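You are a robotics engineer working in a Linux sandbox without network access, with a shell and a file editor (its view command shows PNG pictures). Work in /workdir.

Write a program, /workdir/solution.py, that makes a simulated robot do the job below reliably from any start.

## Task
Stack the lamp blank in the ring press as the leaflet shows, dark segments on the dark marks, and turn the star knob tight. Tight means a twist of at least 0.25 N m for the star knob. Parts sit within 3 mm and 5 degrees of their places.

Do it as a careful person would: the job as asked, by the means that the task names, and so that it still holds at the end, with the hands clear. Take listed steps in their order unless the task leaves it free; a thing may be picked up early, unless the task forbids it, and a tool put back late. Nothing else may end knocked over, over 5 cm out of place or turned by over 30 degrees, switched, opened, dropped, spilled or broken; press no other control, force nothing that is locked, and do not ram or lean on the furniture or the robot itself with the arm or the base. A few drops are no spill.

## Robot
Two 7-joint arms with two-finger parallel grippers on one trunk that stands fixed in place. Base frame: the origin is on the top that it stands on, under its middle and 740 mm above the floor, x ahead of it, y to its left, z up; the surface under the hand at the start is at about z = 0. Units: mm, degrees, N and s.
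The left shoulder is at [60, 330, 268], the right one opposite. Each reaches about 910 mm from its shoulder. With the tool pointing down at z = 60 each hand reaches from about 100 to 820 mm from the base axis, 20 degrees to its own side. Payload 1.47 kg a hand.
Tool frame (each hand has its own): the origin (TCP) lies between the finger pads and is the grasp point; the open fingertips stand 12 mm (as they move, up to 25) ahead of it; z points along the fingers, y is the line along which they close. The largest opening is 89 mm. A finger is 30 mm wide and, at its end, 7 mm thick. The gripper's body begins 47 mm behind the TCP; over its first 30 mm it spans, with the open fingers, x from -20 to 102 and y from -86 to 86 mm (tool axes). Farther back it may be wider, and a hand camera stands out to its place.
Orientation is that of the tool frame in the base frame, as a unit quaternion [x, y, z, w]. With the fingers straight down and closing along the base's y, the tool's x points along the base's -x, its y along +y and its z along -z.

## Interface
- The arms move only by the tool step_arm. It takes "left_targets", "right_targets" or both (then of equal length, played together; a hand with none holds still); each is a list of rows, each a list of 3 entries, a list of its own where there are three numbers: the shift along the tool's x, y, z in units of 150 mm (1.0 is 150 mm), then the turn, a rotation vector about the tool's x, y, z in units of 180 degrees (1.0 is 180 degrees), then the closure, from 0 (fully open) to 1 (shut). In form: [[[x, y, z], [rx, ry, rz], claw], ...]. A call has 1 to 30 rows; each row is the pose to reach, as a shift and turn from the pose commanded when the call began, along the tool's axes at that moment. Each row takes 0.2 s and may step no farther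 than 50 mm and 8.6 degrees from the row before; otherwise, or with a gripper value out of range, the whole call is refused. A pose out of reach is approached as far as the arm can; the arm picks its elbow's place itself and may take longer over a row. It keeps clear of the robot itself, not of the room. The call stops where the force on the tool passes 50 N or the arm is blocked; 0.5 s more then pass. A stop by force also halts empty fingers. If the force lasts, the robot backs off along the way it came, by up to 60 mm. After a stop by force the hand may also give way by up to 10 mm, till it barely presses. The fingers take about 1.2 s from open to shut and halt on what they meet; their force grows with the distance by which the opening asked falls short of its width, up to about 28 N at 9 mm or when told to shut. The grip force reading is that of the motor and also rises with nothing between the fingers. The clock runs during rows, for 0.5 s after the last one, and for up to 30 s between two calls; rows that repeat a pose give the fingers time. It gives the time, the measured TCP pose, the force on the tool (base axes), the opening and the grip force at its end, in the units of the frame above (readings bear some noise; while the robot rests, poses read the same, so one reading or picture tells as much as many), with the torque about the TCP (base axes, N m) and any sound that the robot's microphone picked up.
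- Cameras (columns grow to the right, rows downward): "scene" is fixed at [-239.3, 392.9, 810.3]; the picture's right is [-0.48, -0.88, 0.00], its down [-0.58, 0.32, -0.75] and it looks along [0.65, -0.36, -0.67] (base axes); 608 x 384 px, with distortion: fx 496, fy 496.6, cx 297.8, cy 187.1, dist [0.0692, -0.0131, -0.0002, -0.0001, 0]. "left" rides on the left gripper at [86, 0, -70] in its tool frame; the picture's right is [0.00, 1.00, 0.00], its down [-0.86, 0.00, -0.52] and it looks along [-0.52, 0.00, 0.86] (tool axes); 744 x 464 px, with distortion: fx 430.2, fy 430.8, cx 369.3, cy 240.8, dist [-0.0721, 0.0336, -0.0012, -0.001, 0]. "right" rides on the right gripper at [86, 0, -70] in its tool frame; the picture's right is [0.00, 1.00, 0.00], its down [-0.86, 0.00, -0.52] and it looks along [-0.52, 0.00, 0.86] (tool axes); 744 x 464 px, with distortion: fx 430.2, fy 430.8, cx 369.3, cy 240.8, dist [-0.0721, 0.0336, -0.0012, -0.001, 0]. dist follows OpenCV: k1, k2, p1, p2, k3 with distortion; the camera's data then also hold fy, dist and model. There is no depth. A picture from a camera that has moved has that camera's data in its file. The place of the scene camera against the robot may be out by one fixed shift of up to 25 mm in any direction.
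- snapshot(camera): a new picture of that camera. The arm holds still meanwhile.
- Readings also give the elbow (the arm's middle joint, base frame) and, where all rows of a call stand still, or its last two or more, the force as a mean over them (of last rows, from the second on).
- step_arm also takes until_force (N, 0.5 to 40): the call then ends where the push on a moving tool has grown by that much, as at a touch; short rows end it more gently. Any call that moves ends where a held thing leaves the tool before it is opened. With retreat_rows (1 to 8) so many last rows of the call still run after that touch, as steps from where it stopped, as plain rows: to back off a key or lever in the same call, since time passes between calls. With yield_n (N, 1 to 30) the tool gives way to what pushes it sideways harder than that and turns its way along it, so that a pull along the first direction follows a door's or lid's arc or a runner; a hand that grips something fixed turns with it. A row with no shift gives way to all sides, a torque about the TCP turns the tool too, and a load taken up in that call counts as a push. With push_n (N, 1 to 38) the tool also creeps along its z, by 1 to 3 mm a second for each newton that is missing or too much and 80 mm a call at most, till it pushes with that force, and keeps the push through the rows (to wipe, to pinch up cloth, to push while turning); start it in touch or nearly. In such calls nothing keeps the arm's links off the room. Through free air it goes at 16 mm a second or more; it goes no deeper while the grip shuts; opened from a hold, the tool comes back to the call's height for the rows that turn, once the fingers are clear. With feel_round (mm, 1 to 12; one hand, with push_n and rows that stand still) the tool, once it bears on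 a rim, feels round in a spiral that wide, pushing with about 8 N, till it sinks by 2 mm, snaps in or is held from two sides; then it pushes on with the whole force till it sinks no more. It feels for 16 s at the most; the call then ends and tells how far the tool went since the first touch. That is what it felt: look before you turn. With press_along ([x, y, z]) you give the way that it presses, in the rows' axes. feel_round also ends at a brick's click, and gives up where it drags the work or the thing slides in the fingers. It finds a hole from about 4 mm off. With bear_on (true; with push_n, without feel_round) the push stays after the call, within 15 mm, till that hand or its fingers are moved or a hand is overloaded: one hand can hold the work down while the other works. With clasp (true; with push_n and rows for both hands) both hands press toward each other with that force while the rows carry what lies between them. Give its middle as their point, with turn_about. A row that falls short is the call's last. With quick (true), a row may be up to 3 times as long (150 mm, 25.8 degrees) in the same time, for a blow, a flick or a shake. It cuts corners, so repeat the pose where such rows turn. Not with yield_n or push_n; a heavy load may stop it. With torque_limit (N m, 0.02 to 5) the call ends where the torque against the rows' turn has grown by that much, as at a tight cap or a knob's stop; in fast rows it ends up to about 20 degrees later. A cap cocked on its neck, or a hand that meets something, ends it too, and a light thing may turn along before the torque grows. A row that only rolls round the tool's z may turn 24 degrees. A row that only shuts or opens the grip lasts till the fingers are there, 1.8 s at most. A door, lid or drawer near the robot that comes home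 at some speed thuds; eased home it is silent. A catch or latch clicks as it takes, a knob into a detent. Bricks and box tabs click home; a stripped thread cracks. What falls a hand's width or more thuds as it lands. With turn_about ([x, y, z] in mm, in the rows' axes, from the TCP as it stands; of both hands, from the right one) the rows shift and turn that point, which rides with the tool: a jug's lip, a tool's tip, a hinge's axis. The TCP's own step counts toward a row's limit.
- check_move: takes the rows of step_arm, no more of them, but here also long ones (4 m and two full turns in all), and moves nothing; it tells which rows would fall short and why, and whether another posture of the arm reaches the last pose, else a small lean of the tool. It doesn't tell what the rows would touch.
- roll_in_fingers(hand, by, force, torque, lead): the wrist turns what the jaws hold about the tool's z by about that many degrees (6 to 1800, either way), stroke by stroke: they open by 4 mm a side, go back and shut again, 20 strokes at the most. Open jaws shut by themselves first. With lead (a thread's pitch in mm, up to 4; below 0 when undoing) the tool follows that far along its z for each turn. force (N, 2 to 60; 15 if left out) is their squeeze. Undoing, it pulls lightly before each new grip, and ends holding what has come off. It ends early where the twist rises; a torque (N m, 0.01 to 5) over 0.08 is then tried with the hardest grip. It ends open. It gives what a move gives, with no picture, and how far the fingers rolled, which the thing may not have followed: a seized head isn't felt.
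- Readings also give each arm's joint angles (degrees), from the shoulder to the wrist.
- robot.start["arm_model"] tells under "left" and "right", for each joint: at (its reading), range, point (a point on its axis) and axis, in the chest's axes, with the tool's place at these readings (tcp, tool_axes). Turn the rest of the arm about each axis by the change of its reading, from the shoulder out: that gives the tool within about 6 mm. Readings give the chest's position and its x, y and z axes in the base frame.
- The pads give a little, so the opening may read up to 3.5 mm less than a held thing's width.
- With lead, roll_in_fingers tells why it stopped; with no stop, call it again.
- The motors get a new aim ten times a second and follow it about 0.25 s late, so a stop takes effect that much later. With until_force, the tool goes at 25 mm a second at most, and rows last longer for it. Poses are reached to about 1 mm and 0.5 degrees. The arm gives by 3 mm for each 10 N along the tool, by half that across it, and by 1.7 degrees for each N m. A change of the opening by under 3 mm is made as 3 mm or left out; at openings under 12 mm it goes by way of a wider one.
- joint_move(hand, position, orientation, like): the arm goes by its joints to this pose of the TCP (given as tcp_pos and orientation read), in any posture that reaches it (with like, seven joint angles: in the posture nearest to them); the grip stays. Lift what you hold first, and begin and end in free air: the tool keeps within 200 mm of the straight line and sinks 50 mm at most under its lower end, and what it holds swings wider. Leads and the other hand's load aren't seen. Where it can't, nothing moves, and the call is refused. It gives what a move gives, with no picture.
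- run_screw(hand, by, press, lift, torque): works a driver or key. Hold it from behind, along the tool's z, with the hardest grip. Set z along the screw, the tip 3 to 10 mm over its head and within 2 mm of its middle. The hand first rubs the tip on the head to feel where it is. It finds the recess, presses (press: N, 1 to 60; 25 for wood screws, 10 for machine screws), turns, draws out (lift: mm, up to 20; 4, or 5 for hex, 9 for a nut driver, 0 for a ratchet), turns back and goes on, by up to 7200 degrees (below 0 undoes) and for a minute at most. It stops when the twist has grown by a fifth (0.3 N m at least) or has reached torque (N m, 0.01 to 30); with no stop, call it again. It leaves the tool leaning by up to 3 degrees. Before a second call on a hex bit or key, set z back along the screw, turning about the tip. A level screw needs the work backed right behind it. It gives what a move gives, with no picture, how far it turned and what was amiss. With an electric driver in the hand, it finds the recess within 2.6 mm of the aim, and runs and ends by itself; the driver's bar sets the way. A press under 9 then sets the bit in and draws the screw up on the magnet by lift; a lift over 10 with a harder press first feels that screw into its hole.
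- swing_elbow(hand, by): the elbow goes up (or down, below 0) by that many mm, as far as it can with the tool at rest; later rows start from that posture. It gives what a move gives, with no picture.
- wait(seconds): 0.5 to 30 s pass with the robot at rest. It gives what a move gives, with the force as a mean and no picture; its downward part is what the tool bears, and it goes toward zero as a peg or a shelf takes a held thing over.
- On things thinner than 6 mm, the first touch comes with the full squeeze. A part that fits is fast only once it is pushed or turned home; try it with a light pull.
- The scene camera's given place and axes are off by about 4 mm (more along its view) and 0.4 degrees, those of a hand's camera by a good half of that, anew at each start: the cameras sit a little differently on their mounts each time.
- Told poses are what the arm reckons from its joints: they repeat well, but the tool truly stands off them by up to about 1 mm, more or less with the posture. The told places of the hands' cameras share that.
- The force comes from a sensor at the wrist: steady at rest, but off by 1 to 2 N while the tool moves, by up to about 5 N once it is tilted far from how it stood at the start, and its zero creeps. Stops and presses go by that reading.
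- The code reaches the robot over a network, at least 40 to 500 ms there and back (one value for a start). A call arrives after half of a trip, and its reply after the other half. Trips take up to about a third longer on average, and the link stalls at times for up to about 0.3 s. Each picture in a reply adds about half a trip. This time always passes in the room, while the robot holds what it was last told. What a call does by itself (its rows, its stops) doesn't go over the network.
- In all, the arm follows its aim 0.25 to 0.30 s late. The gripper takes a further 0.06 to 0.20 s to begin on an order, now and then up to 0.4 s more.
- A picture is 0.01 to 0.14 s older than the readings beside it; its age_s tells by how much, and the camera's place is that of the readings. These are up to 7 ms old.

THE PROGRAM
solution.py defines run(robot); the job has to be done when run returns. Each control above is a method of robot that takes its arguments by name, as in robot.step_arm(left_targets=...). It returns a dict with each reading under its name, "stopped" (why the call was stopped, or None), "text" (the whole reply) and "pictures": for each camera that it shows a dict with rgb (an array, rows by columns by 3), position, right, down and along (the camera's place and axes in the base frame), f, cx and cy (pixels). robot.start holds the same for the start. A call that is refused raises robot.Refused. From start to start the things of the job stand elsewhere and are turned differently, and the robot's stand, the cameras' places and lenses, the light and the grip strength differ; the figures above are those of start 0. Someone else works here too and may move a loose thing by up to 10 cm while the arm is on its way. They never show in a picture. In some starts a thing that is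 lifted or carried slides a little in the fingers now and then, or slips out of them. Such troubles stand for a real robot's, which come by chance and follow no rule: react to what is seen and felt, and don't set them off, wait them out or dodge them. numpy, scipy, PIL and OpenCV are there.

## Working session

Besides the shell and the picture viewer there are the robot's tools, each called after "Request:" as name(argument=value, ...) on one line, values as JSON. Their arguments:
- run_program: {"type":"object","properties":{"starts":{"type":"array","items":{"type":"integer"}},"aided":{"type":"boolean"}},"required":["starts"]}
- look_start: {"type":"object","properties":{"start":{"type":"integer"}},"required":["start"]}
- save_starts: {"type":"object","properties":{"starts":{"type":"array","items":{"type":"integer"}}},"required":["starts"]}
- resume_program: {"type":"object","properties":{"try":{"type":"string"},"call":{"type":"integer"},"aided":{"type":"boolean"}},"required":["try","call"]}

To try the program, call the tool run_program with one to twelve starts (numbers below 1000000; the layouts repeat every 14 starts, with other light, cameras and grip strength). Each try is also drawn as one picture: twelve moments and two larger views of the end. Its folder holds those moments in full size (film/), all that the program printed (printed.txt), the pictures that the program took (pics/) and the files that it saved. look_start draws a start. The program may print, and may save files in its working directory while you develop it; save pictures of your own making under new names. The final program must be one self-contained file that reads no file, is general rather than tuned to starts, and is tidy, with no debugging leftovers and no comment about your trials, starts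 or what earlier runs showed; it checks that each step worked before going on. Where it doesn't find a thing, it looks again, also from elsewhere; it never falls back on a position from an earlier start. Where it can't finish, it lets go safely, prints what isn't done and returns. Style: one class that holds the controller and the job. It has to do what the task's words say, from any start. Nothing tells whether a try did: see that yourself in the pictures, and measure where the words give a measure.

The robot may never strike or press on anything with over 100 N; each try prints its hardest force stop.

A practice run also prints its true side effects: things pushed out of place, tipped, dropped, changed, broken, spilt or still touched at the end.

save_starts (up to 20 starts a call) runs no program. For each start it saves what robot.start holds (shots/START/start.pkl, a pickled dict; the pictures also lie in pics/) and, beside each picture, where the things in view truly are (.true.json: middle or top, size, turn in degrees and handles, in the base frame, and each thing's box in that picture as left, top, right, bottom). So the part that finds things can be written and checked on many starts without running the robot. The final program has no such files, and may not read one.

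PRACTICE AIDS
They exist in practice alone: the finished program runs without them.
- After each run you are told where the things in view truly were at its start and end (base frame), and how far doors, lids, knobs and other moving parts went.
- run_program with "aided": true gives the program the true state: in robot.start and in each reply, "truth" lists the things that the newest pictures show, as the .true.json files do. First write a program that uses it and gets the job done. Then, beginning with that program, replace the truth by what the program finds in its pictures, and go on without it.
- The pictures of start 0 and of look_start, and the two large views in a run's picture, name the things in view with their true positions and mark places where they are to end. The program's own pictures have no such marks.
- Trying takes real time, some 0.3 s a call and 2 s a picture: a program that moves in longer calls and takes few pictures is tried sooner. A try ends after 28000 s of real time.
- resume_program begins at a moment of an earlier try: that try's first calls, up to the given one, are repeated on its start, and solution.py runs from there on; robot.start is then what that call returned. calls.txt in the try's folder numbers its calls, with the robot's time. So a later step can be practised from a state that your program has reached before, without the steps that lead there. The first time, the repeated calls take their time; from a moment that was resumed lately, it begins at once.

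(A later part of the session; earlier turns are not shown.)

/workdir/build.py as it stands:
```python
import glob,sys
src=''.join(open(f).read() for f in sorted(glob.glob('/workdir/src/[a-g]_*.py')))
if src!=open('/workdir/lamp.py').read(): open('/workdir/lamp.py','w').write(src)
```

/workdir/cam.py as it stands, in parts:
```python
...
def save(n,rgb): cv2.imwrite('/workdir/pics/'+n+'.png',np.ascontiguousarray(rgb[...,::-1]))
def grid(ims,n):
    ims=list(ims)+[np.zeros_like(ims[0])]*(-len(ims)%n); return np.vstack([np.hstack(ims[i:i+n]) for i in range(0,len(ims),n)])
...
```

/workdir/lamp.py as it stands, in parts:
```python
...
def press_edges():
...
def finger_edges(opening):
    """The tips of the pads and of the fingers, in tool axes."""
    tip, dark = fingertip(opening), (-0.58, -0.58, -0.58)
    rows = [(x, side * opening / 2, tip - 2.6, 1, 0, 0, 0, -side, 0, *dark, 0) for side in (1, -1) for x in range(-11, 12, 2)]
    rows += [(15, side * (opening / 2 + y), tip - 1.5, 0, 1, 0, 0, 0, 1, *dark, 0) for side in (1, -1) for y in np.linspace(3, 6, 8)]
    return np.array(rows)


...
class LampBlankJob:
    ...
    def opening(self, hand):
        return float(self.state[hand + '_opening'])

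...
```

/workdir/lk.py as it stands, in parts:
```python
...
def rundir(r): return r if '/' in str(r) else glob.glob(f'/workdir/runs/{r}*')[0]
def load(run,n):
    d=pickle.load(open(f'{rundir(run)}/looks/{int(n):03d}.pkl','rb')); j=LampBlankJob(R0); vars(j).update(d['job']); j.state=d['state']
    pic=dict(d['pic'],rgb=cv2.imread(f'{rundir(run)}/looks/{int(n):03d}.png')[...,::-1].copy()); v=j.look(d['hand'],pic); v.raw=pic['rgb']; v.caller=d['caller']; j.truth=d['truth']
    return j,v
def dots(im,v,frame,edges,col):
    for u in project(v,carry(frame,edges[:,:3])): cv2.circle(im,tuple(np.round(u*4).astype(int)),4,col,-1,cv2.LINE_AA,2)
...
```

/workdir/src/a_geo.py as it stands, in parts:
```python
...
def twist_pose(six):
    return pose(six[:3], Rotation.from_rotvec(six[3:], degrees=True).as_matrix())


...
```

```bash
cd /workdir && sed -n 30,75p runs/029_start42/log.txt | cut -c1-260
```

```text
 plan_transfer[[dark segment(846.4,48.4,-0.0 y-163.0 t0.0) dark segment(798.7,138.3,-0.0 y145.0 t0.0) dark segment(579.9,211.1,-0.0 y73.2 t0.0) dark segment(429.5,257.5,-0.0 y143.9 t0.0)]] -> plan[right dark segment(429.5,257.5,-0.0 y143.9 t0.0) lean36 w30.0 p
pick(plan[right dark segment(429.5,257.5,-0.0 y143.9 t0.0) lean36 w30.0 play18 c43 spotNone]) real39
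  #15 t29 step_ r 1  p[380.7 -87.7 437. ] F[-0.2  0.2  0. ] M[-3. -2.  0.] op47.9 g0.0  
  #16 t30 joint l  dq6 p[289.2 332.8 475.7] F[ 0.   0.3 -0.6] M[-11.   3.   6.] op88.9 g0.1  
  #17 t32 joint r  dq1 p[492.5  15.2 339.8] F[ 0.   0.1 -0.1] M[-2. -1.  0.] op47.9 g0.0  
  #18 t33 joint r  dq1 p[516.5 140.5 226. ] F[ 0.1  0.8 -0.1] M[-11.   1.  -4.] op47.9 g0.0  
  #19 t35 joint r  dq1 p[425.6 251.4 101. ] F[0.2 0.6 0. ] M[-7.  2. -1.] op47.9 g0.0  
  #20 look right by pick
  upd dark segment(578.4,212.0,-0.0 y72.9 t0.0) by 1.8 true [580.0, 212.0, 13.0] yaw73 tilt0
  upd dark segment(427.6,258.5,-0.0 y144.1 t0.0) by 2.1 true [429.0, 258.0, 13.0] yaw144 tilt0
  #21 t36 step_ r 1  p[422.7 252.7  80. ] F[ 0.6  0.8 -0.4] M[-8.  6. -1.] op47.9 g0.0  
  #22 t39 step_ r 11 {'until_force': 6} p[423.7 252.8  38.8] F[0.4 0.9 0. ] M[-12.   7.  -2.] op47.9 g0.0  
  #23 t40 step_ r 1  p[423.4 253.   38.9] F[0.4 0.4 0.1] M[-6.  3.  0.] op29.9 g28.4  
  #24 t42 step_ r 6  p[422.7 253.  101.8] F[ 0.3  0.4 -0.5] M[-4.  2. -1.] op29.9 g27.6  
  #25 look right by check_hold
 fit_hold change [-0.7  0.   0.9 -0.   0.   0. ] world (426.9,258.5,61.7 y143.7 t0.6) true [429.0, 258.0, 76.0] yaw144 tilt1
 pick -> True [17s]
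put_in() real56
  #26 t45 joint r  dq0 p[453.4 142.2 138.2] F[ 0.   0.6 -0.8] M[-9. -3. -5.] op29.9 g28.1  
 carry_to[None] -> [(460.3,142.4,98.0 y89.8 t0.0) (460.2,120.4,64.0 y89.8 t0.0) (460.2,120.4,26.0 y89.8 t0.0) (460.2,114.4,26.0 y89.8 t0.0) (460.2,114.4,18.0 y89.8 t0.0)]
  #27 t46 step_ r 2  p[453.4 119.6 103.6] F[-0.2  0.9 -0.4] M[-10.  -2.  -8.] op29.9 g28.1  
  #28 look right by check_hold
 fit_hold change [-2.  -0.1  1.   0.  -0.5 -0. ] world (458.9,119.8,61.5 y89.8 t0.9) true [461.0, 119.0, 77.0] yaw90 tilt1
 sight_press[view] -> (458.3,55.0,-0.1 y-0.1 t0.0)
  #29 t48 step_ r 1  p[452.1 121.5  92.2] F[ 0.2  0.5 -0.7] M[-7.  0. -5.] op29.9 g27.8  
  #30 t49 step_ r 4 {'until_force': 7} p[452.5 120.6  78.5] F[ 0.   0.4 -0.6] M[-5. -2. -3.] op29.9 g27.6  
  #31 t52 step_ r 13 {'until_force': 3} p[452.3 121.4  64.5] F[-0.3  0.8  0.2] M[-2. -4. -4.] op29.9 g28.4  
 touch_down[right (452.3,120.7,67.3 y-0.1 t143.4) 3] -> -2.76 [4s]
  #32 t54 step_ r 7 {'until_force': 4.0} p[452.4 121.   64.4] F[0.  0.2 0. ] M[-5.  0. -3.] op29.9 g27.6 STOP stopped in row 4 (right hand): the force on the tool changed by as much as was asked 
 touch_down[right (452.3,120.7,60.0 y-0.1 t143.4)] -> 4.44
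 seat_segment[(458.4,121.0,25.9 y89.9 t0.0) (458.4,115.0,17.9 y89.9 t0.0)] -> False [6s]
  #33 t55 step_ r 4  p[451.8 120.2 103.4] F[ 0.1  0.5 -0.5] M[-5. -1. -5.] op29.9 g27.9  
  #34 t56 step_ r 1  p[453.2 121.3 105.9] F[ 0.2  0.3 -0.5] M[-5.  0. -1.] op29.9 g27.9  
  #35 look right by check_hold
 fit_hold change [-0.1  0.1 -0.1  0.  -0.  -0. ] world (459.0,121.4,63.9 y89.8 t0.3) true [461.0, 121.0, 80.0] yaw90 tilt0
 sight_press[view] -> (458.2,54.9,-0.3 y-0.1 t0.0)
  #36 t57 step_ r 1  p[451.7 121.   91.9] F[ 0.1  0.4 -0.8] M[-5. -4. -3.] op29.9 g27.9  
  #37 t59 step_ r 4 {'until_force': 7} p[452.1 120.5  77.7] F[ 0.   0.4 -0.8] M[-4. -4. -3.] op29.9 g28.1  
  #38 t62 step_ r 12 {'until_force': 3} p[452.1 121.   64.3] F[0.1 0.6 0.4] M[-4.  1. -4.] op29.9 g28.0  
 touch_down[right (452.3,120.7,67.0 y-0.1 t143.4) 3] -> -2.68 [4s]
  #39 t63 step_ r 7 {'until_force': 4.0} p[452.7 121.1  64.4] F[0.3 0.1 0.3] M[-4.  0. -1.] op29.9 g27.8 STOP stopped in row 4 (right hand): the force on the tool changed by as much as was asked 
 touch_down[right (452.3,120.7,59.7 y-0.1 t143.4)] -> 4.72
 seat_segment[(458.4,120.9,25.7 y89.9 t0.0) (458.4,114.9,17.7 y89.9 t0.0)] -> False [6s]
  #40 t64 step_ r 4  p[452.8 120.5 105.9] F[-0.1  0.6 -0.8] M[-7. -5. -5.] op29.9 g28.4  
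  #41 t65 step_ r 1  p[452.  120.8 105.8] F[ 0.1  0.6 -0.9] M[-7. -4. -5.] op29.9 g28.8  
  #42 look right by check_hold
```

```bash
cd /workdir && awk '/#22[0-9] /{f=1} /#25[6-9] /{f=0} f' runs/029_start42/log.txt | cut -c1-220 | tail -48
```

```text
pick(plan[right pale segment(273.7,136.2,-0.0 y31.0 t0.0) lean36 w30.0 play18 c27 spotNone]) real324
  #225 t351 step_ r 1  p[404.7  97.5 137.1] F[-0.1  0.5 -0.3] M[-5. -3. -4.] op47.9 g0.0  
  #226 t352 joint r  dq0 p[402.  113.8 143.8] F[ 0.1  0.6 -0.6] M[-3. -2. -4.] op47.9 g0.0  
  #227 t353 joint r  dq1 p[402.4 118.4 144.8] F[ 0.   0.1 -0.3] M[-2.  1. -2.] op47.9 g0.1  
  #228 t354 joint r  dq1 p[403.2 126.8 146.1] F[-0.1  0.2 -0.1] M[-1. -1. -3.] op47.9 g0.0  
  #229 t356 joint r  dq1 p[277.7 130.  101.1] F[-0.4  0.2  0.6] M[-6. -6. -2.] op47.9 g0.1  
  #230 look right by pick
  upd pale segment(271.6,136.2,-0.0 y31.1 t0.0) by 2.1 true [274.0, 136.0, 13.0] yaw31 tilt0
  #231 t357 step_ r 1  p[275.1 130.2  79.4] F[-0.2 -0.3  0.5] M[-1. -3. -3.] op47.9 g0.1  
  #232 t359 step_ r 11 {'until_force': 6} p[275.7 129.8  39.7] F[-0.3  0.   0.3] M[-3. -4. -3.] op47.9 g0.0  
  #233 t361 step_ r 1  p[275.6 129.8  39.7] F[-0.3 -0.2  0.5] M[-2. -5. -4.] op29.9 g27.9  
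  #234 t363 step_ r 6  p[275.2 130.  101.3] F[-0.3  0.   0.4] M[-5. -7. -5.] op29.9 g28.0  
  #235 look right by check_hold
 fit_hold change [-0.8 -0.4  0.9  0.  -0.  -0. ] world (271.2,136.3,60.4 y31.1 t0.0) true [273.0, 136.0, 75.0] yaw31 tilt0
 pick -> True [11s]
put_in() real335
  #236 t365 joint r  dq1 p[368.6 133.1 110.5] F[-0.3  0.1  0.1] M[-4. -3. -1.] op29.9 g27.7  
  #237 t366 joint r  dq1 p[449.8 124.1 212. ] F[ 0.   0.3 -0.3] M[-4.  1.  0.] op29.9 g28.0  
  #238 t367 joint r  dq2 p[502.4  76.  213.7] F[ 0.1  0.6 -0.4] M[-6.  1. -2.] op29.9 g27.5  
  #239 t368 joint r  dq1 p[515.  -12.8 138.3] F[ 0.2  0.8 -0.4] M[-10.   3.  -3.] op29.9 g27.4  
 carry_to[None] -> [(520.3,-7.5,98.0 y-45.2 t0.0) (504.8,8.1,64.0 y-45.2 t0.0) (504.8,8.1,26.0 y-45.2 t0.0) (500.6,12.4,26.0 y-45.2 t0.0) (500.6,12.4,18.0 y-45.2 t0.0)] [5s]
  #240 t369 step_ r 2  p[499.9   2.4 106.3] F[ 0.3  0.4 -0.1] M[-6.  4. -2.] op29.9 g27.7  
  #241 look right by check_hold
 fit_hold change [-0.4  0.2  0.1 -0.  -0.   0. ] world (504.8,7.5,65.1 y-45.2 t0.3) true [506.0, 7.0, 79.0] yaw-45 tilt0
 sight_press[view] -> (457.9,56.1,-0.2 y-0.1 t0.0)
  #242 t371 step_ r 1  p[499.2   4.5  90.4] F[-0.1  0.3 -0.3] M[-4.  1. -2.] op29.9 g28.4  
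  #243 t373 step_ r 4 {'until_force': 7} p[499.5   4.9  76.7] F[ 0.   0.7 -0.3] M[-9.  0. -5.] op29.9 g27.7  
  #244 t376 step_ r 12 {'until_force': 3} p[499.8   4.2  64.4] F[0.1 0.9 1.5] M[-6.  0. -1.] op29.9 g28.8  
 touch_down[right (499.5,4.3,66.3 y45.0 t143.9) 3] -> -1.90 [3s]
  #245 t377 step_ r 8 {'until_force': 4.0} p[499.4   3.7  64.4] F[-0.1 -0.1  0.7] M[-2. -1. -1.] op29.9 g27.9 STOP stopped in row 3 (right hand): the force on the tool changed by as much as was asked 
 touch_down[right (499.5,4.3,59.0 y45.0 t143.9)] -> 5.40
 seat_segment[(504.5,9.3,25.8 y-45.1 t0.0) (500.3,13.6,17.8 y-45.1 t0.0)] -> False [5s]
  #246 t378 step_ r 4  p[500.    3.4 107. ] F[ 0.2  0.5 -0.5] M[-5.  3. -3.] op29.9 g27.7  
  #247 t379 step_ r 1  p[499.6   3.2 105.5] F[-0.3  0.4 -0.3] M[-6. -3. -5.] op29.9 g27.1  
  #248 look right by check_hold
 fit_hold change [ 0.2  0.   0.3 -0.  -0.   0. ] world (504.8,8.7,64.1 y-45.1 t0.4) true [506.0, 9.0, 79.0] yaw-45 tilt0
 sight_press[view] -> (458.1,56.4,-0.1 y-0.0 t0.0)
  #249 t381 step_ r 1  p[499.2   4.8  90.1] F[-0.2  0.6 -0.5] M[-7. -2. -4.] op29.9 g28.2  
  #250 t382 step_ r 4 {'until_force': 7} p[499.3   4.9  77.9] F[ 0.1  0.5 -0.4] M[-5.  2. -2.] op29.9 g28.1  
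  #251 t386 step_ r 13 {'until_force': 3} p[500.    3.8  64.6] F[0.3 0.2 0.2] M[-7.  2. -1.] op29.9 g27.6 STOP stopped in row 13 (right hand): the force on the tool changed by as much as was asked 
 touch_down[right (499.5,4.5,66.5 y45.1 t143.9) 3] -> -1.94 [4s]
  #252 t388 step_ r 8 {'until_force': 8} p[495.3   8.9  67.8] F[-0.2  0.4 -0.6] M[-4. -4. -5.] op29.9 g27.6  
  #253 t391 step_ r 12 {'until_force': 4.0} p[495.2   9.   57.7] F[-0.3  0.5  0.1] M[-8. -4. -5.] op29.9 g27.7 STOP stopped in row 12 (right hand): the force on the tool changed by as much as was asked 
 touch_down[right (495.2,8.7,57.3 y45.1 t143.9)] -> 0.40
 seat_segment[(504.8,9.7,25.9 y-45.0 t0.0) (500.5,14.0,17.9 y-45.0 t0.0)] -> True [9s]
  #254 t392 step_ r 1  p[495.2   9.   57.6] F[-0.1  0.4 -0.1] M[-6. -1. -3.] op42.1 g0.1  
  #255 t394 step_ r 4  p[494.6   8.8 105.2] F[-0.4  0.5 -0.6] M[-4. -6. -4.] op42.1 g0.0  
 leave_seated[105.50 (500.5,12.4,18.0 y-45.2 t0.0) False] -> True
```

```bash
cd /workdir && cat > lg.sh <<'EOF'
# usage: lg.sh RUN from to [width]
awk -v a=$2 -v b=$3 '{ if (match($0,/^  #[0-9]+/)) n=substr($0,4,RLENGTH-3)+0; if (n>=a && n<=b) print }' runs/$1/log.txt | sed -e "s/ M\[[^]]*\]//" -e "s/the force on the tool changed by as much as was asked/force/" -e "s/'until_force': /uf/" -e "s/ t0.0)/)/g" -e "s/ (\(left\|right\) hand)//" -e "s/plan_transfer\[.*\]\] ->/plan ->/" | cut -c1-${4:-170}
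EOF
bash lg.sh 029_start43 18 34; echo ...; bash lg.sh 029_start43 116 148 | grep -v joint
```

```text
  #18 t36 joint l  dq3 p[201.8  61.6 101.3] F[ 0.5 -0.5  0.5] op48.0 g0.1  
  #19 look left by pick
  upd dark segment(31.5,136.8,-0.0 y-44.1) by 7.1 true [31.0, 140.0, 13.0] yaw-45 tilt0
  upd dark segment(202.0,56.8,-0.0 y128.6) by 5.9 true [200.0, 58.0, 13.0] yaw127 tilt0
  #20 t37 step_ l 1  p[207.7  61.1  79.7] F[ 0.5 -0.3  0.4] op48.0 g0.1  
  #21 t40 step_ l 11 {uf6} p[207.7  61.3  39. ] F[ 0.5 -0.5  0.3] op48.0 g0.1  
  #22 t41 step_ l 1  p[207.7  61.5  38.8] F[ 0.5 -0.6  0.4] op30.1 g27.4  
  #23 t43 step_ l 6  p[207.   61.4 102. ] F[ 0.3 -0.3  0.1] op30.1 g27.3  
  #24 look left by check_hold
 fit_hold change [-7.5 -0.4  8.2 -0.  -4.3  0. ] world (202.7,57.5,52.1 y128.6 t4.8) true [200.0, 59.0, 66.0] yaw128 tilt6
 pick -> True [17s]
put_in() real62
  #25 t46 joint r  dq7 p[  64.3 -762.9  377.6] F[-0.1  1.   0.2] op88.8 g0.0  
  #26 t47 joint r  dq5 p[  49.6 -786.   325.6] F[0.6 0.7 0.7] op88.8 g0.0  
  #27 t49 joint l  dq2 p[189.9 -51.9 109.1] F[ 0.9 -0.7  0.1] op30.1 g28.1  
  #28 t50 joint l  dq2 p[ 151.1 -145.4  119. ] F[ 0.6 -0.6  0. ] op30.1 g27.8  
  #29 t52 joint l  dq8 p[ 139.4 -162.9  118.8] F[ 0.7 -0.8 -0.2] op30.1 g26.9  
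  #30 t53 joint l  dq2 p[ 124.3 -182.3  147.4] F[ 0.6 -0.7  0. ] op30.1 g28.0  
 carry_to[None] -> [(124.2,-192.3,98.0 y-179.8) (126.2,-192.2,64.0 y-179.8) (126.2,-192.2,26.0 y-179.8) (132.2,-192.2,26.0 y-179.8) (132.2,-192.2,18.0 y-179.8)] [9s]
  #31 t54 step_ l 2  p[ 124.6 -182.8  113.3] F[ 1.1 -0.5  0.2] op30.1 g28.0  
  #32 look left by check_hold
 fit_hold change [-0.3  0.1 -0.2 -0.   0.   0. ] world (124.9,-192.4,64.0 y-179.6 t0.1) true [123.0, -191.0, 77.0] yaw-180 tilt1
  #33 t56 step_ l 2  p[ 124.9 -181.6  147.7] F[ 0.9 -0.5  0.4] op30.1 g27.9  
 put_in -> None [13s]
  #34 t57 joint l  dq1 p[ 136.7 -199.9  181.6] F[ 1.3 -1.8  0.9] op30.1 g28.2  
...
  #121 look right by pick
  upd dark segment(34.7,138.9,-0.0 y-44.3) by 3.8 true [31.0, 140.0, 13.0] yaw-45 tilt0
  #122 t206 step_ r 1  p[ 33.9 138.1  71.3] F[ 0.8 -0.1 -0.2] op47.7 g0.0  
  #123 t209 step_ r 11 {uf6} p[ 35.2 138.9  31. ] F[ 0.5 -0.1  0.1] op47.7 g0.1  
  #124 t211 step_ r 1  p[ 35.2 139.   31.1] F[0.5 0.1 0.3] op30.1 g28.0  
  #125 t213 step_ r 6  p[ 34.7 138.6  92.4] F[ 0.6 -0.1 -0.3] op30.1 g28.1  
  #126 look right by check_hold
 fit_hold change [-18.6   0.3  10.4   0.   -7.4  -0. ] world (21.5,124.5,51.0 y-43.7 t7.9) true [33.0, 137.0, 74.0] yaw-44 tilt0
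 pick -> True [24s]
 carry_to[(210.0,60.0,0.0 y0.0)] -> [(210.0,60.0,62.0 y0.0) (210.0,60.0,0.0 y0.0)] [10s]
  #132 t223 step_ r 1  p[209.8  73.7  88.7] F[0.5 0.4 0.1] op30.1 g27.7  
  #133 look right by check_hold
 fit_hold change [-0.1 -0.1 -0.3  0.   0.  -0. ] world (210.0,60.2,45.3 y-0.4 t0.3) true [209.0, 74.0, 71.0] yaw-1 tilt8
  #134 t227 step_ r 9 {uf8.0} p[209.9  73.8  54.3] F[0.5 0.4 0.1] op30.1 g28.2  
  #135 t230 step_ r 13 {uf4.0} p[209.1  73.4  40.4] F[0.6 0.3 0.1] op30.1 g27.7  
 touch_down[right (209.8,73.6,43.4 y89.6 t172.4)] -> -2.98 [6s]
  #136 t231 step_ r 1  p[209.8  74.   40.2] F[0.7 0.3 0.2] op41.9 g0.0  
  #137 t233 step_ r 6  p[209.   73.5 105.9] F[0.6 0.5 0.3] op41.9 g0.0  
=== state 137 stack 2 loose 12 unseen 371
 plan -> plan[right dark segment(210.0,60.0,0.0 y0.0) lean36 w30.0 play18 c79 spotNone]
pick(plan[right dark segment(210.0,60.0,0.0 y0.0) lean36 w30.0 play18 c79 spotNone]) real240
  #138 t236 step_ r 1  p[209.1  73.4 105.6] F[0.6 0.3 0.2] op48.0 g0.0  
  #142 look right by pick
  upd dark segment(207.4,73.8,0.0 y0.4) by 14.0 true [210.0, 73.0, 13.0] yaw0 tilt0
  #143 t243 step_ r 2  p[207.9  81.3  80.2] F[-0.2 -1.3 -1.3] op48.0 g0.1  
  #144 t245 step_ r 11 {uf6} p[207.6  80.6  39. ] F[-0.4 -1.4 -1.3] op48.0 g0.0  
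  #145 t247 step_ r 1  p[207.5  80.7  38.9] F[-0.4 -1.3 -1. ] op30.1 g27.7  
  #146 t249 step_ r 6  p[207.   81.3 101.2] F[-0.4 -1.1 -1.7] op30.1 g27.7  
  #147 look right by check_hold
 fit_hold change [-2.9  0.5  8.9  0.   1.   0. ] world (206.7,71.5,53.3 y0.4 t1.0) true [207.0, 74.0, 76.0] yaw1 tilt0
 pick -> True [12s]
put_in() real253
```

```bash
cd /workdir && bash lg.sh 029_start43 228 310 | grep -v "joint\|step_ . [14] \|look\|sight" | cut -c1-150
```

```text
  upd middle ring(138.7,-450.0,0.0 y-0.0) by 9.0 true [142.0, -457.0, 10.0] yaw176 tilt0
  upd pale segment(255.4,-575.4,0.0 y96.4) by 7.8 true [254.0, -578.0, 13.0] yaw96 tilt0
  upd small ring(174.4,-538.8,0.0 y0.0) by 5.7 true [177.0, -542.0, 10.0] yaw127 tilt0
  #230 t399 step_ r 10 {uf6} p[ 262.2 -574.5   38.8] F[-0.6  1.5 -0.1] op47.7 g0.0  
  #232 t402 step_ r 6  p[ 263.5 -574.6  101.6] F[-0.6  1.5 -0.4] op30.1 g28.3  
 fit_hold change [ 1.5  0.1 -0.2  0.  -0.  -0. ] world (255.4,-575.3,63.4 y96.2 t0.4) true [255.0, -576.0, 75.0] yaw96 tilt0
 pick -> True [19s]
put_in() real391
 carry_to[None] -> [(256.9,-127.8,98.0 y45.2) (241.4,-143.4,64.0 y45.2) (241.4,-143.4,26.0 y45.2) (237.2,-147.7,26.0 y45.2) (237.2,-147.7,18.0 y45.2)]
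  #239 t415 step_ r 2  p[ 246.9 -149.9  102.9] F[0.1 2.8 0.6] op30.1 g28.0  
 fit_hold change [-0.3 -0.1 -0.1 -0.   0.   0. ] world (241.6,-144.5,64.5 y45.2 t0.1) true [241.0, -144.0, 76.0] yaw45 tilt0
  #243 t421 step_ r 13 {uf3} p[ 248.4 -147.1   65.1] F[0.3 2.7 0.6] op30.1 g28.3  
 touch_down[right (248.4,-147.4,68.8 y135.2 t144.2) 3] -> -3.72 [3s]
  #244 t423 step_ r 6 {uf4.0} p[ 248.7 -147.1   64.3] F[0.4 2.7 1.3] op30.1 g27.9 STOP stopped in row 3: force 
 touch_down[right (248.4,-147.4,61.5 y135.2 t144.2)] -> 2.78
 seat_segment[(243.1,-142.0,31.2 y45.0) (238.9,-146.3,23.2 y45.0)] -> False [6s]
 fit_hold change [0.1 0.  0.1 0.  0.  0. ] world (242.2,-142.7,63.6 y45.2 t0.1) true [241.0, -142.0, 76.0] yaw45 tilt0
  #250 t431 step_ r 12 {uf3} p[ 248.7 -147.    65.6] F[0.2 2.6 0.8] op30.1 g28.3  
 touch_down[right (248.4,-147.4,69.0 y135.2 t144.2) 3] -> -3.41 [3s]
  #251 t433 step_ r 7 {uf4.0} p[ 248.8 -147.3   64.6] F[0.3 2.7 1.1] op30.1 g28.2 STOP stopped in row 4: force 
 touch_down[right (248.4,-147.4,61.7 y135.2 t144.2)] -> 2.89
 seat_segment[(243.1,-141.9,31.3 y45.0) (238.8,-146.1,23.3 y45.0)] -> False [6s]
 fit_hold change [ 0.5  0.4 -0.2  0.  -0.   0. ] world (242.3,-141.8,64.5 y45.3 t0.3) true [242.0, -142.0, 76.0] yaw45 tilt0
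  #257 t442 step_ r 13 {uf3} p[ 248.  -147.3   64.9] F[0.1 2.7 0.7] op30.1 g28.2  
 touch_down[right (247.8,-147.9,68.3 y135.1 t144.2) 3] -> -3.36 [3s]
  #258 t443 step_ r 7 {uf4.0} p[ 248.2 -147.3   64.4] F[0.1 2.8 1.3] op30.1 g27.9 STOP stopped in row 3: force 
 touch_down[right (247.8,-147.9,61.0 y135.1 t144.2)] -> 3.44
 seat_segment[(242.5,-141.9,31.0 y44.9) (238.2,-146.1,23.0 y44.9)] -> False [6s]
  #260 t446 step_ r 2  p[ 262.3 -132.6  136.7] F[0.2 3.  0.6] op30.1 g27.6  
 put_in -> None [41s]
 carry_to[(450.0,-60.0,0.0 y0.0)] -> [(450.0,-60.0,62.0 y0.0) (450.0,-60.0,0.0 y0.0)]
 fit_hold change [ 5.8  0.2 -4.4  0.   5.4 -0. ] world (450.4,-58.9,51.9 y-0.1 t5.5) true [450.0, -60.0, 53.0] yaw0 tilt0
 fit_hold change [-0.1  0.1  0.2  0.  -0.  -0. ] world (449.6,-59.8,44.5 y0.1 t0.1) true [449.0, -61.0, 46.0] yaw0 tilt6
  #267 t454 step_ r 9 {uf8.0} p[450.  -66.7  46.1] F[-0.9  1.1  7.4] op30.1 g27.9  
  #268 t456 step_ r 15 {uf4.0} p[450.  -66.5  43.2] F[0.7 2.4 1.7] op30.1 g27.7 STOP stopped in row 6: force 
 touch_down[right (449.3,-67.2,32.0 y90.2 t149.6)] -> 11.17 [4s]
  #270 t459 step_ r 5  p[449.1 -66.6  93.5] F[0.9 2.3 1.2] op41.9 g0.1  
=== state 270 stack 4 loose 10 unseen 540
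 plan -> plan[left pale segment(450.0,-60.0,0.0 y0.0) lean36 w30.0 play18 c43 spotNone] [6s]
pick(plan[left pale segment(450.0,-60.0,0.0 y0.0) lean36 w30.0 play18 c43 spotNone]) real452
  upd pale segment(450.2,-60.9,-0.0 y0.7) by 0.9 true [449.0, -61.0, 13.0] yaw0 tilt0
  #278 t475 step_ l 11 {uf6} p[450.  -53.9  39.4] F[ 1.5 -0.6  0.3] op48.0 g0.1  
  #280 t479 step_ l 6  p[450.1 -53.  100.4] F[ 1.5 -0.4 -0.3] op30.1 g27.9  
 fit_hold change [-1.4 -0.1  1.  -0.  -0.   0. ] world (450.0,-59.3,59.3 y0.3 t0.6) true [450.0, -60.0, 74.0] yaw0 tilt1
 pick -> True [14s]
put_in() real465
 carry_to[None] -> [(244.0,-237.1,98.0 y-44.8) (242.6,-235.7,64.0 y-44.8) (242.6,-235.7,26.0 y-44.8) (238.3,-231.4,26.0 y-44.8) (238.3,-231.4,18.0 y-4
  #285 t486 step_ l 2  p[ 246.2 -231.3  106.4] F[ 1.5 -0.1  0.4] op30.1 g27.6  
 fit_hold change [-0.  -0.2 -0.1 -0.  -0.   0. ] world (241.9,-236.4,65.4 y-44.8 t0.2) true [241.0, -236.0, 80.0] yaw-45 tilt0
  #289 t493 step_ l 12 {uf3} p[ 246.  -232.1   64.3] F[ 1.3 -0.5  1.4] op30.1 g28.1 STOP stopped in row 12: force 
 touch_down[left (246.1,-231.7,66.5 y-134.4 t143.9) 3] -> -2.23 [4s]
  #290 t495 step_ l 8 {uf8} p[ 241.  -227.6   66.9] F[ 1.4 -0.2  0.2] op30.1 g27.7  
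  #291 t498 step_ l 12 {uf4.0} p[ 242.4 -227.2   57.7] F[ 1.2 -0.3  1.4] op30.1 g27.6 STOP stopped in row 12: force 
 touch_down[left (241.8,-227.5,57.0 y-134.4 t143.9)] -> 0.70
 seat_segment[(241.9,-236.7,26.2 y-44.6) (237.6,-232.5,18.2 y-44.6)] -> True [9s]
  #293 t501 step_ l 5  p[ 241.8 -227.1  106.4] F[ 1.5 -0.3  0.6] op41.9 g0.2  
 lies_at True share1.00 off1.3 (238.3,-231.4,18.0 y-44.8) true [237.0, -232.0, 31.0] yaw-45 tilt0
 leave_seated[106.40 (238.3,-231.4,18.0 y-44.8) True] -> True
  #295 t502 step_ l 2  p[ 249.9 -231.7  139.1] F[ 1.4 -0.3  0.4] op41.9 g0.1  
 put_in -> None [20s]
=== state 295 stack 5 loose 9 unseen 540
 plan -> plan[right pale segment(12.3,-617.7,-0.0 y-106.1) lean36 w30.0 play18 c108 spotNone]
pick(plan[right pale segment(12.3,-617.7,-0.0 y-106.1) lean36 w30.0 play18 c108 spotNone]) real488
  upd pale segment(35.0,-458.0,0.0 y-134.3) by 2.6 true [40.0, -450.0, 13.0] yaw-135 tilt0
  upd pale segment(17.8,-620.9,-0.0 y-105.8) by 6.4 true [16.0, -622.0, 13.0] yaw-106 tilt0
  #304 t521 step_ r 10 {uf6} p[  24.6 -623.2   39.6] F[-0.4  2.   0.6] op48.0 g0.1  
  #306 t524 step_ r 6  p[  24.2 -622.1  101.3] F[-0.3  2.1  0.1] op30.1 g27.2  
 fit_hold change [-4.2  0.1 14.9  0.   5.9 -0. ] world (11.9,-618.6,47.1 y-106.4 t5.8) true [16.0, -620.0, 74.0] yaw-106 tilt0
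 pick -> True [15s]
put_in() real503
```

```bash
cd /workdir && head -32 runs/029_start43/log.txt | cut -c1-150 | grep -v joint; ls runs/029_start43/looks | head -20 | tr '\n' ' '; python3 - <<'EOF'
import pickle,glob,numpy as np
from lamp import *
np.set_printoptions(precision=2,suppress=True,linewidth=200)
for d in sorted(glob.glob('runs/02[469]_*')):
    f=sorted(glob.glob(d+'/states/*.pkl'))[0]; s=pickle.load(open(f,'rb')); print(d[5:],s['mounts']['left'],s['mounts']['right'],s['press'][:2,3],s['grey']['left'],s['grey']['right'])
EOF
python3 lk.py 029_start43 126 147 307 241
```

```text
  #1 look left by look_round
  #3 look left by look_round
  #5 look left by look_round
  #7 look left by look_round
  #8 look right by look_round
  #10 look right by look_round
  #12 look right by look_round
  #14 look right by look_round
  new shoulder disc(395.6,141.2,-0.0 y-3.7 t0.0) true [399.0, 143.0, 18.0] yaw142 tilt0
  new pale segment(329.9,-222.5,0.0 y-3.6 t0.0) true [332.0, -221.0, 13.0] yaw-3 tilt0
  new large ring(321.8,-333.8,-0.0 y-2.0 t0.0) true [324.0, -332.0, 10.0] yaw177 tilt0
  new dark segment(55.0,218.6,-0.0 y65.2 t0.0) true [75.0, 220.0, 13.0] yaw132 tilt0
  new dark segment(25.0,139.5,-0.0 y-44.4 t0.0) true [31.0, 140.0, 13.0] yaw-45 tilt0
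  new dark segment(196.1,57.2,-0.0 y126.9 t0.0) true [200.0, 58.0, 13.0] yaw127 tilt0
  new star knob(213.3,255.8,-0.0 y6.2 t0.0) true [217.0, 257.0, 15.0] yaw67 tilt0
  new pale segment(35.1,-455.4,0.0 y-138.9 t0.0) true [40.0, -450.0, 13.0] yaw-135 tilt0
  new middle ring(138.6,-461.2,0.0 y-0.0 t0.0) true [142.0, -457.0, 10.0] yaw176 tilt0
  new dark segment(210.3,-372.1,0.0 y110.4 t0.0) true [213.0, -369.0, 13.0] yaw111 tilt0
  new washer(284.7,-456.8,0.0 y0.0 t0.0) true [287.0, -453.0, 5.0] yaw175 tilt0
  new pale segment(252.4,-582.6,0.0 y97.3 t0.0) true [254.0, -578.0, 13.0] yaw96 tilt0
  new small ring(174.3,-546.7,0.0 y0.0 t0.0) true [177.0, -542.0, 10.0] yaw127 tilt0
  new pale segment(12.3,-617.7,-0.0 y-106.1 t0.0) true [16.0, -622.0, 13.0] yaw-106 tilt0
=== state 14 stack 0 loose 14 unseen 390
 plan_transfer[[dark segment(55.0,218.6,-0.0 y65.2 t0.0) dark segment(25.0,139.5,-0.0 y-44.4 t0.0) dark segment(196.1,57.2,-0.0 y126.9 t0.0) dark segm
pick(plan[left dark segment(196.1,57.2,-0.0 y126.9 t0.0) lean36 w30.0 play18 c65 spotNone]) real45
  #15 t30 step_ l 1  p[385.4 -67.5 343.1] F[ 0.2  0.  -0.3] M[-1.  2.  0.] op48.0 g0.0  
001.pkl 001.png 003.pkl 003.png 005.pkl 005.png 007.pkl 007.png 008.pkl 008.png 010.pkl 010.png 012.pkl 012.png 014.pkl 014.png 019.pkl 019.png 024.pkl 024.png 024_start0 [ 0.63 -1.13 -2.56  0.2   0.43  0.1 ] [ 0.51 -1.13 -0.51 -0.13  0.21 -0.01] [459.3   53.58] [121.61 125.72 125.82] [120.05 119.27 116.78]
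024_start2 [-0.17  0.58 -4.25 -0.    0.05  0.08] [-0.06  0.45 -6.52 -0.16  0.18 -0.2 ] [215.88  80.16] [113.7  114.83 111.89] [116.18 113.65 107.95]
024_start4 [ 0.11  1.9   1.86 -0.21 -0.17  0.2 ] [ 0.69 -0.04 -0.76 -0.18  0.13  0.07] [460.75  55.8 ] [106.88 109.92 107.9 ] [113.5  113.43 109.37]
024_start5 [ 3.61  2.71 -3.66  0.03  0.15 -0.1 ] [ 3.59 -0.26 -1.6  -0.15  0.23 -0.03] [410.42  54.06] [118.68 113.42 108.06] [113.03 112.33 109.38]
024_start7 [-0.95  0.37 -0.53 -0.23 -0.    0.23] [-0.8  -0.11  1.37 -0.05 -0.03  0.09] [440.58 -55.29] [120.41 119.19 114.34] [121.85 125.18 124.58]
024_start9 [ 1.48  1.81  0.85 -0.07  0.14  0.03] [ 0.68 -0.8   2.01 -0.1  -0.27 -0.01] [460.72  54.87] [116.78 112.65 101.75] [110.75 111.58 107.91]
026_start29 [ 1.06  1.13 -3.03 -0.08  0.13 -0.07] [-1.22 -0.71  1.76 -0.31  0.04  0.02] [ 193.57 -191.07] [115.66 110.27 102.6 ] [127.69 126.04 120.45]
026_start30 [ 1.79 -0.06 -1.07 -0.13  0.08  0.01] [-0.32 -1.76 -3.4   0.11  0.21 -0.2 ] [214.35  81.31] [110.91 112.57 109.72] [94.78 94.11 90.66]
026_start36 [ 2.36 -2.11 -1.84 -0.27  0.12  0.08] [-0.    1.74  0.95 -0.25  0.14 -0.08] [194.49 209.88] [118.26 106.14  96.34] [100.36 100.43  96.38]
026_start37 [ 0.33 -3.04 -6.54 -0.2  -0.03 -0.05] [-0.31 -3.27 -1.31 -0.34  0.04  0.04] [459.43  55.37] [121.03 113.16 110.03] [120.5  115.98 111.73]
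026_start38 [-1.11  1.32 -2.86 -0.01 -0.07 -0.18] [-1.2  -1.92  0.75 -0.24  0.11  0.11] [460.45  54.86] [115.27 113.01 108.34] [124.23 119.81 114.89]
026_start39 [ 0.26  0.68  1.15 -0.17  0.23 -0.02] [-0.06 -0.72  3.99 -0.37  0.06  0.06] [460.65  55.68] [128.98 124.81 115.29] [120.53 118.98 112.45]
029_start42 [-0.08  2.05  2.45 -0.07  0.02  0.23] [-0.25 -0.92  1.67 -0.15 -0.12  0.29] [460.03  54.44] [134.56 130.74 122.68] [101.34 103.04  97.19]
029_start43 [ 2.93 -0.76 -3.01  0.23  0.32  0.06] [-1.32 -0.46 -1.1   0.09 -0.02 -0.15] [ 192.16 -191.99] [114.65 111.07 103.87] [120.08 119.39 112.95]
029_start44 [-0.96 -1.47 -0.25 -0.2   0.24 -0.41] [-1.09 -0.41 -2.85 -0.18 -0.07 -0.12] [215.32  81.01] [108.9  109.   104.09] [115.26 113.02 108.66]
029_start49 [ 1.93 -2.02  0.63 -0.03  0.12 -0.2 ] [ 0.38 -0.32 -4.46 -0.35  0.    0.14] [440.3  -55.74] [126.93 121.56 118.33] [139.31 143.27 143.75]
029_start50 [ 1.1  -1.16 -6.01 -0.17 -0.13  0.15] [-0.17  0.05 -1.42 -0.17  0.07  0.2 ] [195.59 209.51] [108.95 108.05 104.14] [109.24 104.37  98.52]
029_start53 [ 0.9  -0.25 -2.72 -0.21 -0.14  0.17] [-0.85  2.05  1.34 -0.05 -0.22  0.08] [460.08  55.01] [122.26 117.59 108.99] [119.49 116.23 108.14]Traceback (most recent call last):
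  File "/workdir/lk.py", line 26, in <module>
    j,v=load(run,n); im=overlay(j,v); cv2.putText(im,f'{n} {v.caller}',(5,20),0,.6,(255,255,0),2); ims.append(im)
        ~~~~^^^^^^^
  File "/workdir/lk.py", line 10, in load
    d=pickle.load(open(f'{rundir(run)}/looks/{int(n):03d}.pkl','rb')); j=LampBlankJob(R0); vars(j).update(d['job']); j.state=d['state']
                  ~~~~^^^^^^^^^^^^^^^^^^^^^^^^^^^^^^^^^^^^^^^^^^^^^^
FileNotFoundError: [Errno 2] No such file or directory: '/workdir/runs/029_start43/looks/241.pkl'
```

View /workdir/pics/a.png

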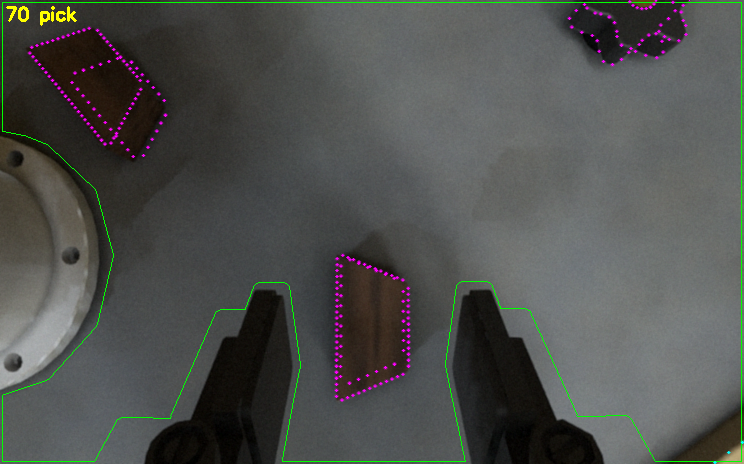

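```bash
cd /workdir && python3 lk.py 029_start43 126 147 307 240
```

```text
(no output)
```

View /workdir/pics/a.png

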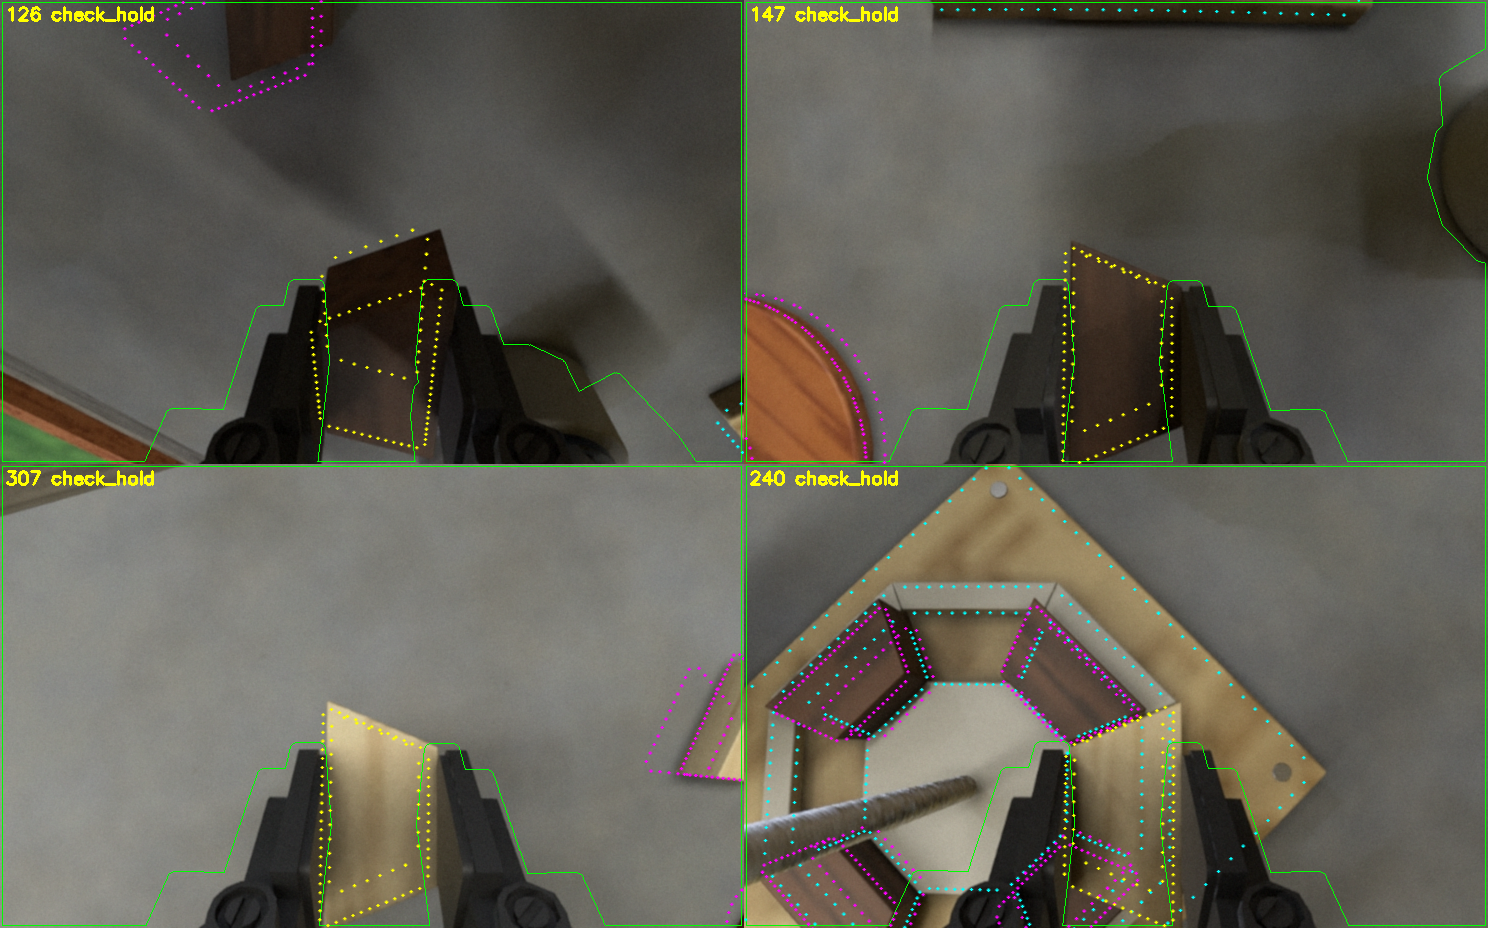

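```bash
cd /workdir && cat > t23.py <<'EOF'
from lk import *
run=sys.argv[1]
s=pickle.load(open(sorted(glob.glob(rundir(run)+'/states/*.pkl'))[0],'rb'))
ims=[]
for n in (1,3,5,7,8,10,12,14):
    j,v=load(run,n); v.frame=v.told@twist_pose(s['mounts'][v.hand]); im=v.raw.copy()
    dots(im,v,v.tool,finger_edges(j.opening(v.hand)),(255,0,0)); dots(im,v,s['press'],press_edges(),(0,255,255)); ims.append(im)
save('a',cv2.resize(grid(ims,2),None,fx=1,fy=1))
EOF
python3 t23.py 029_start43
```

```text
(no output)
```

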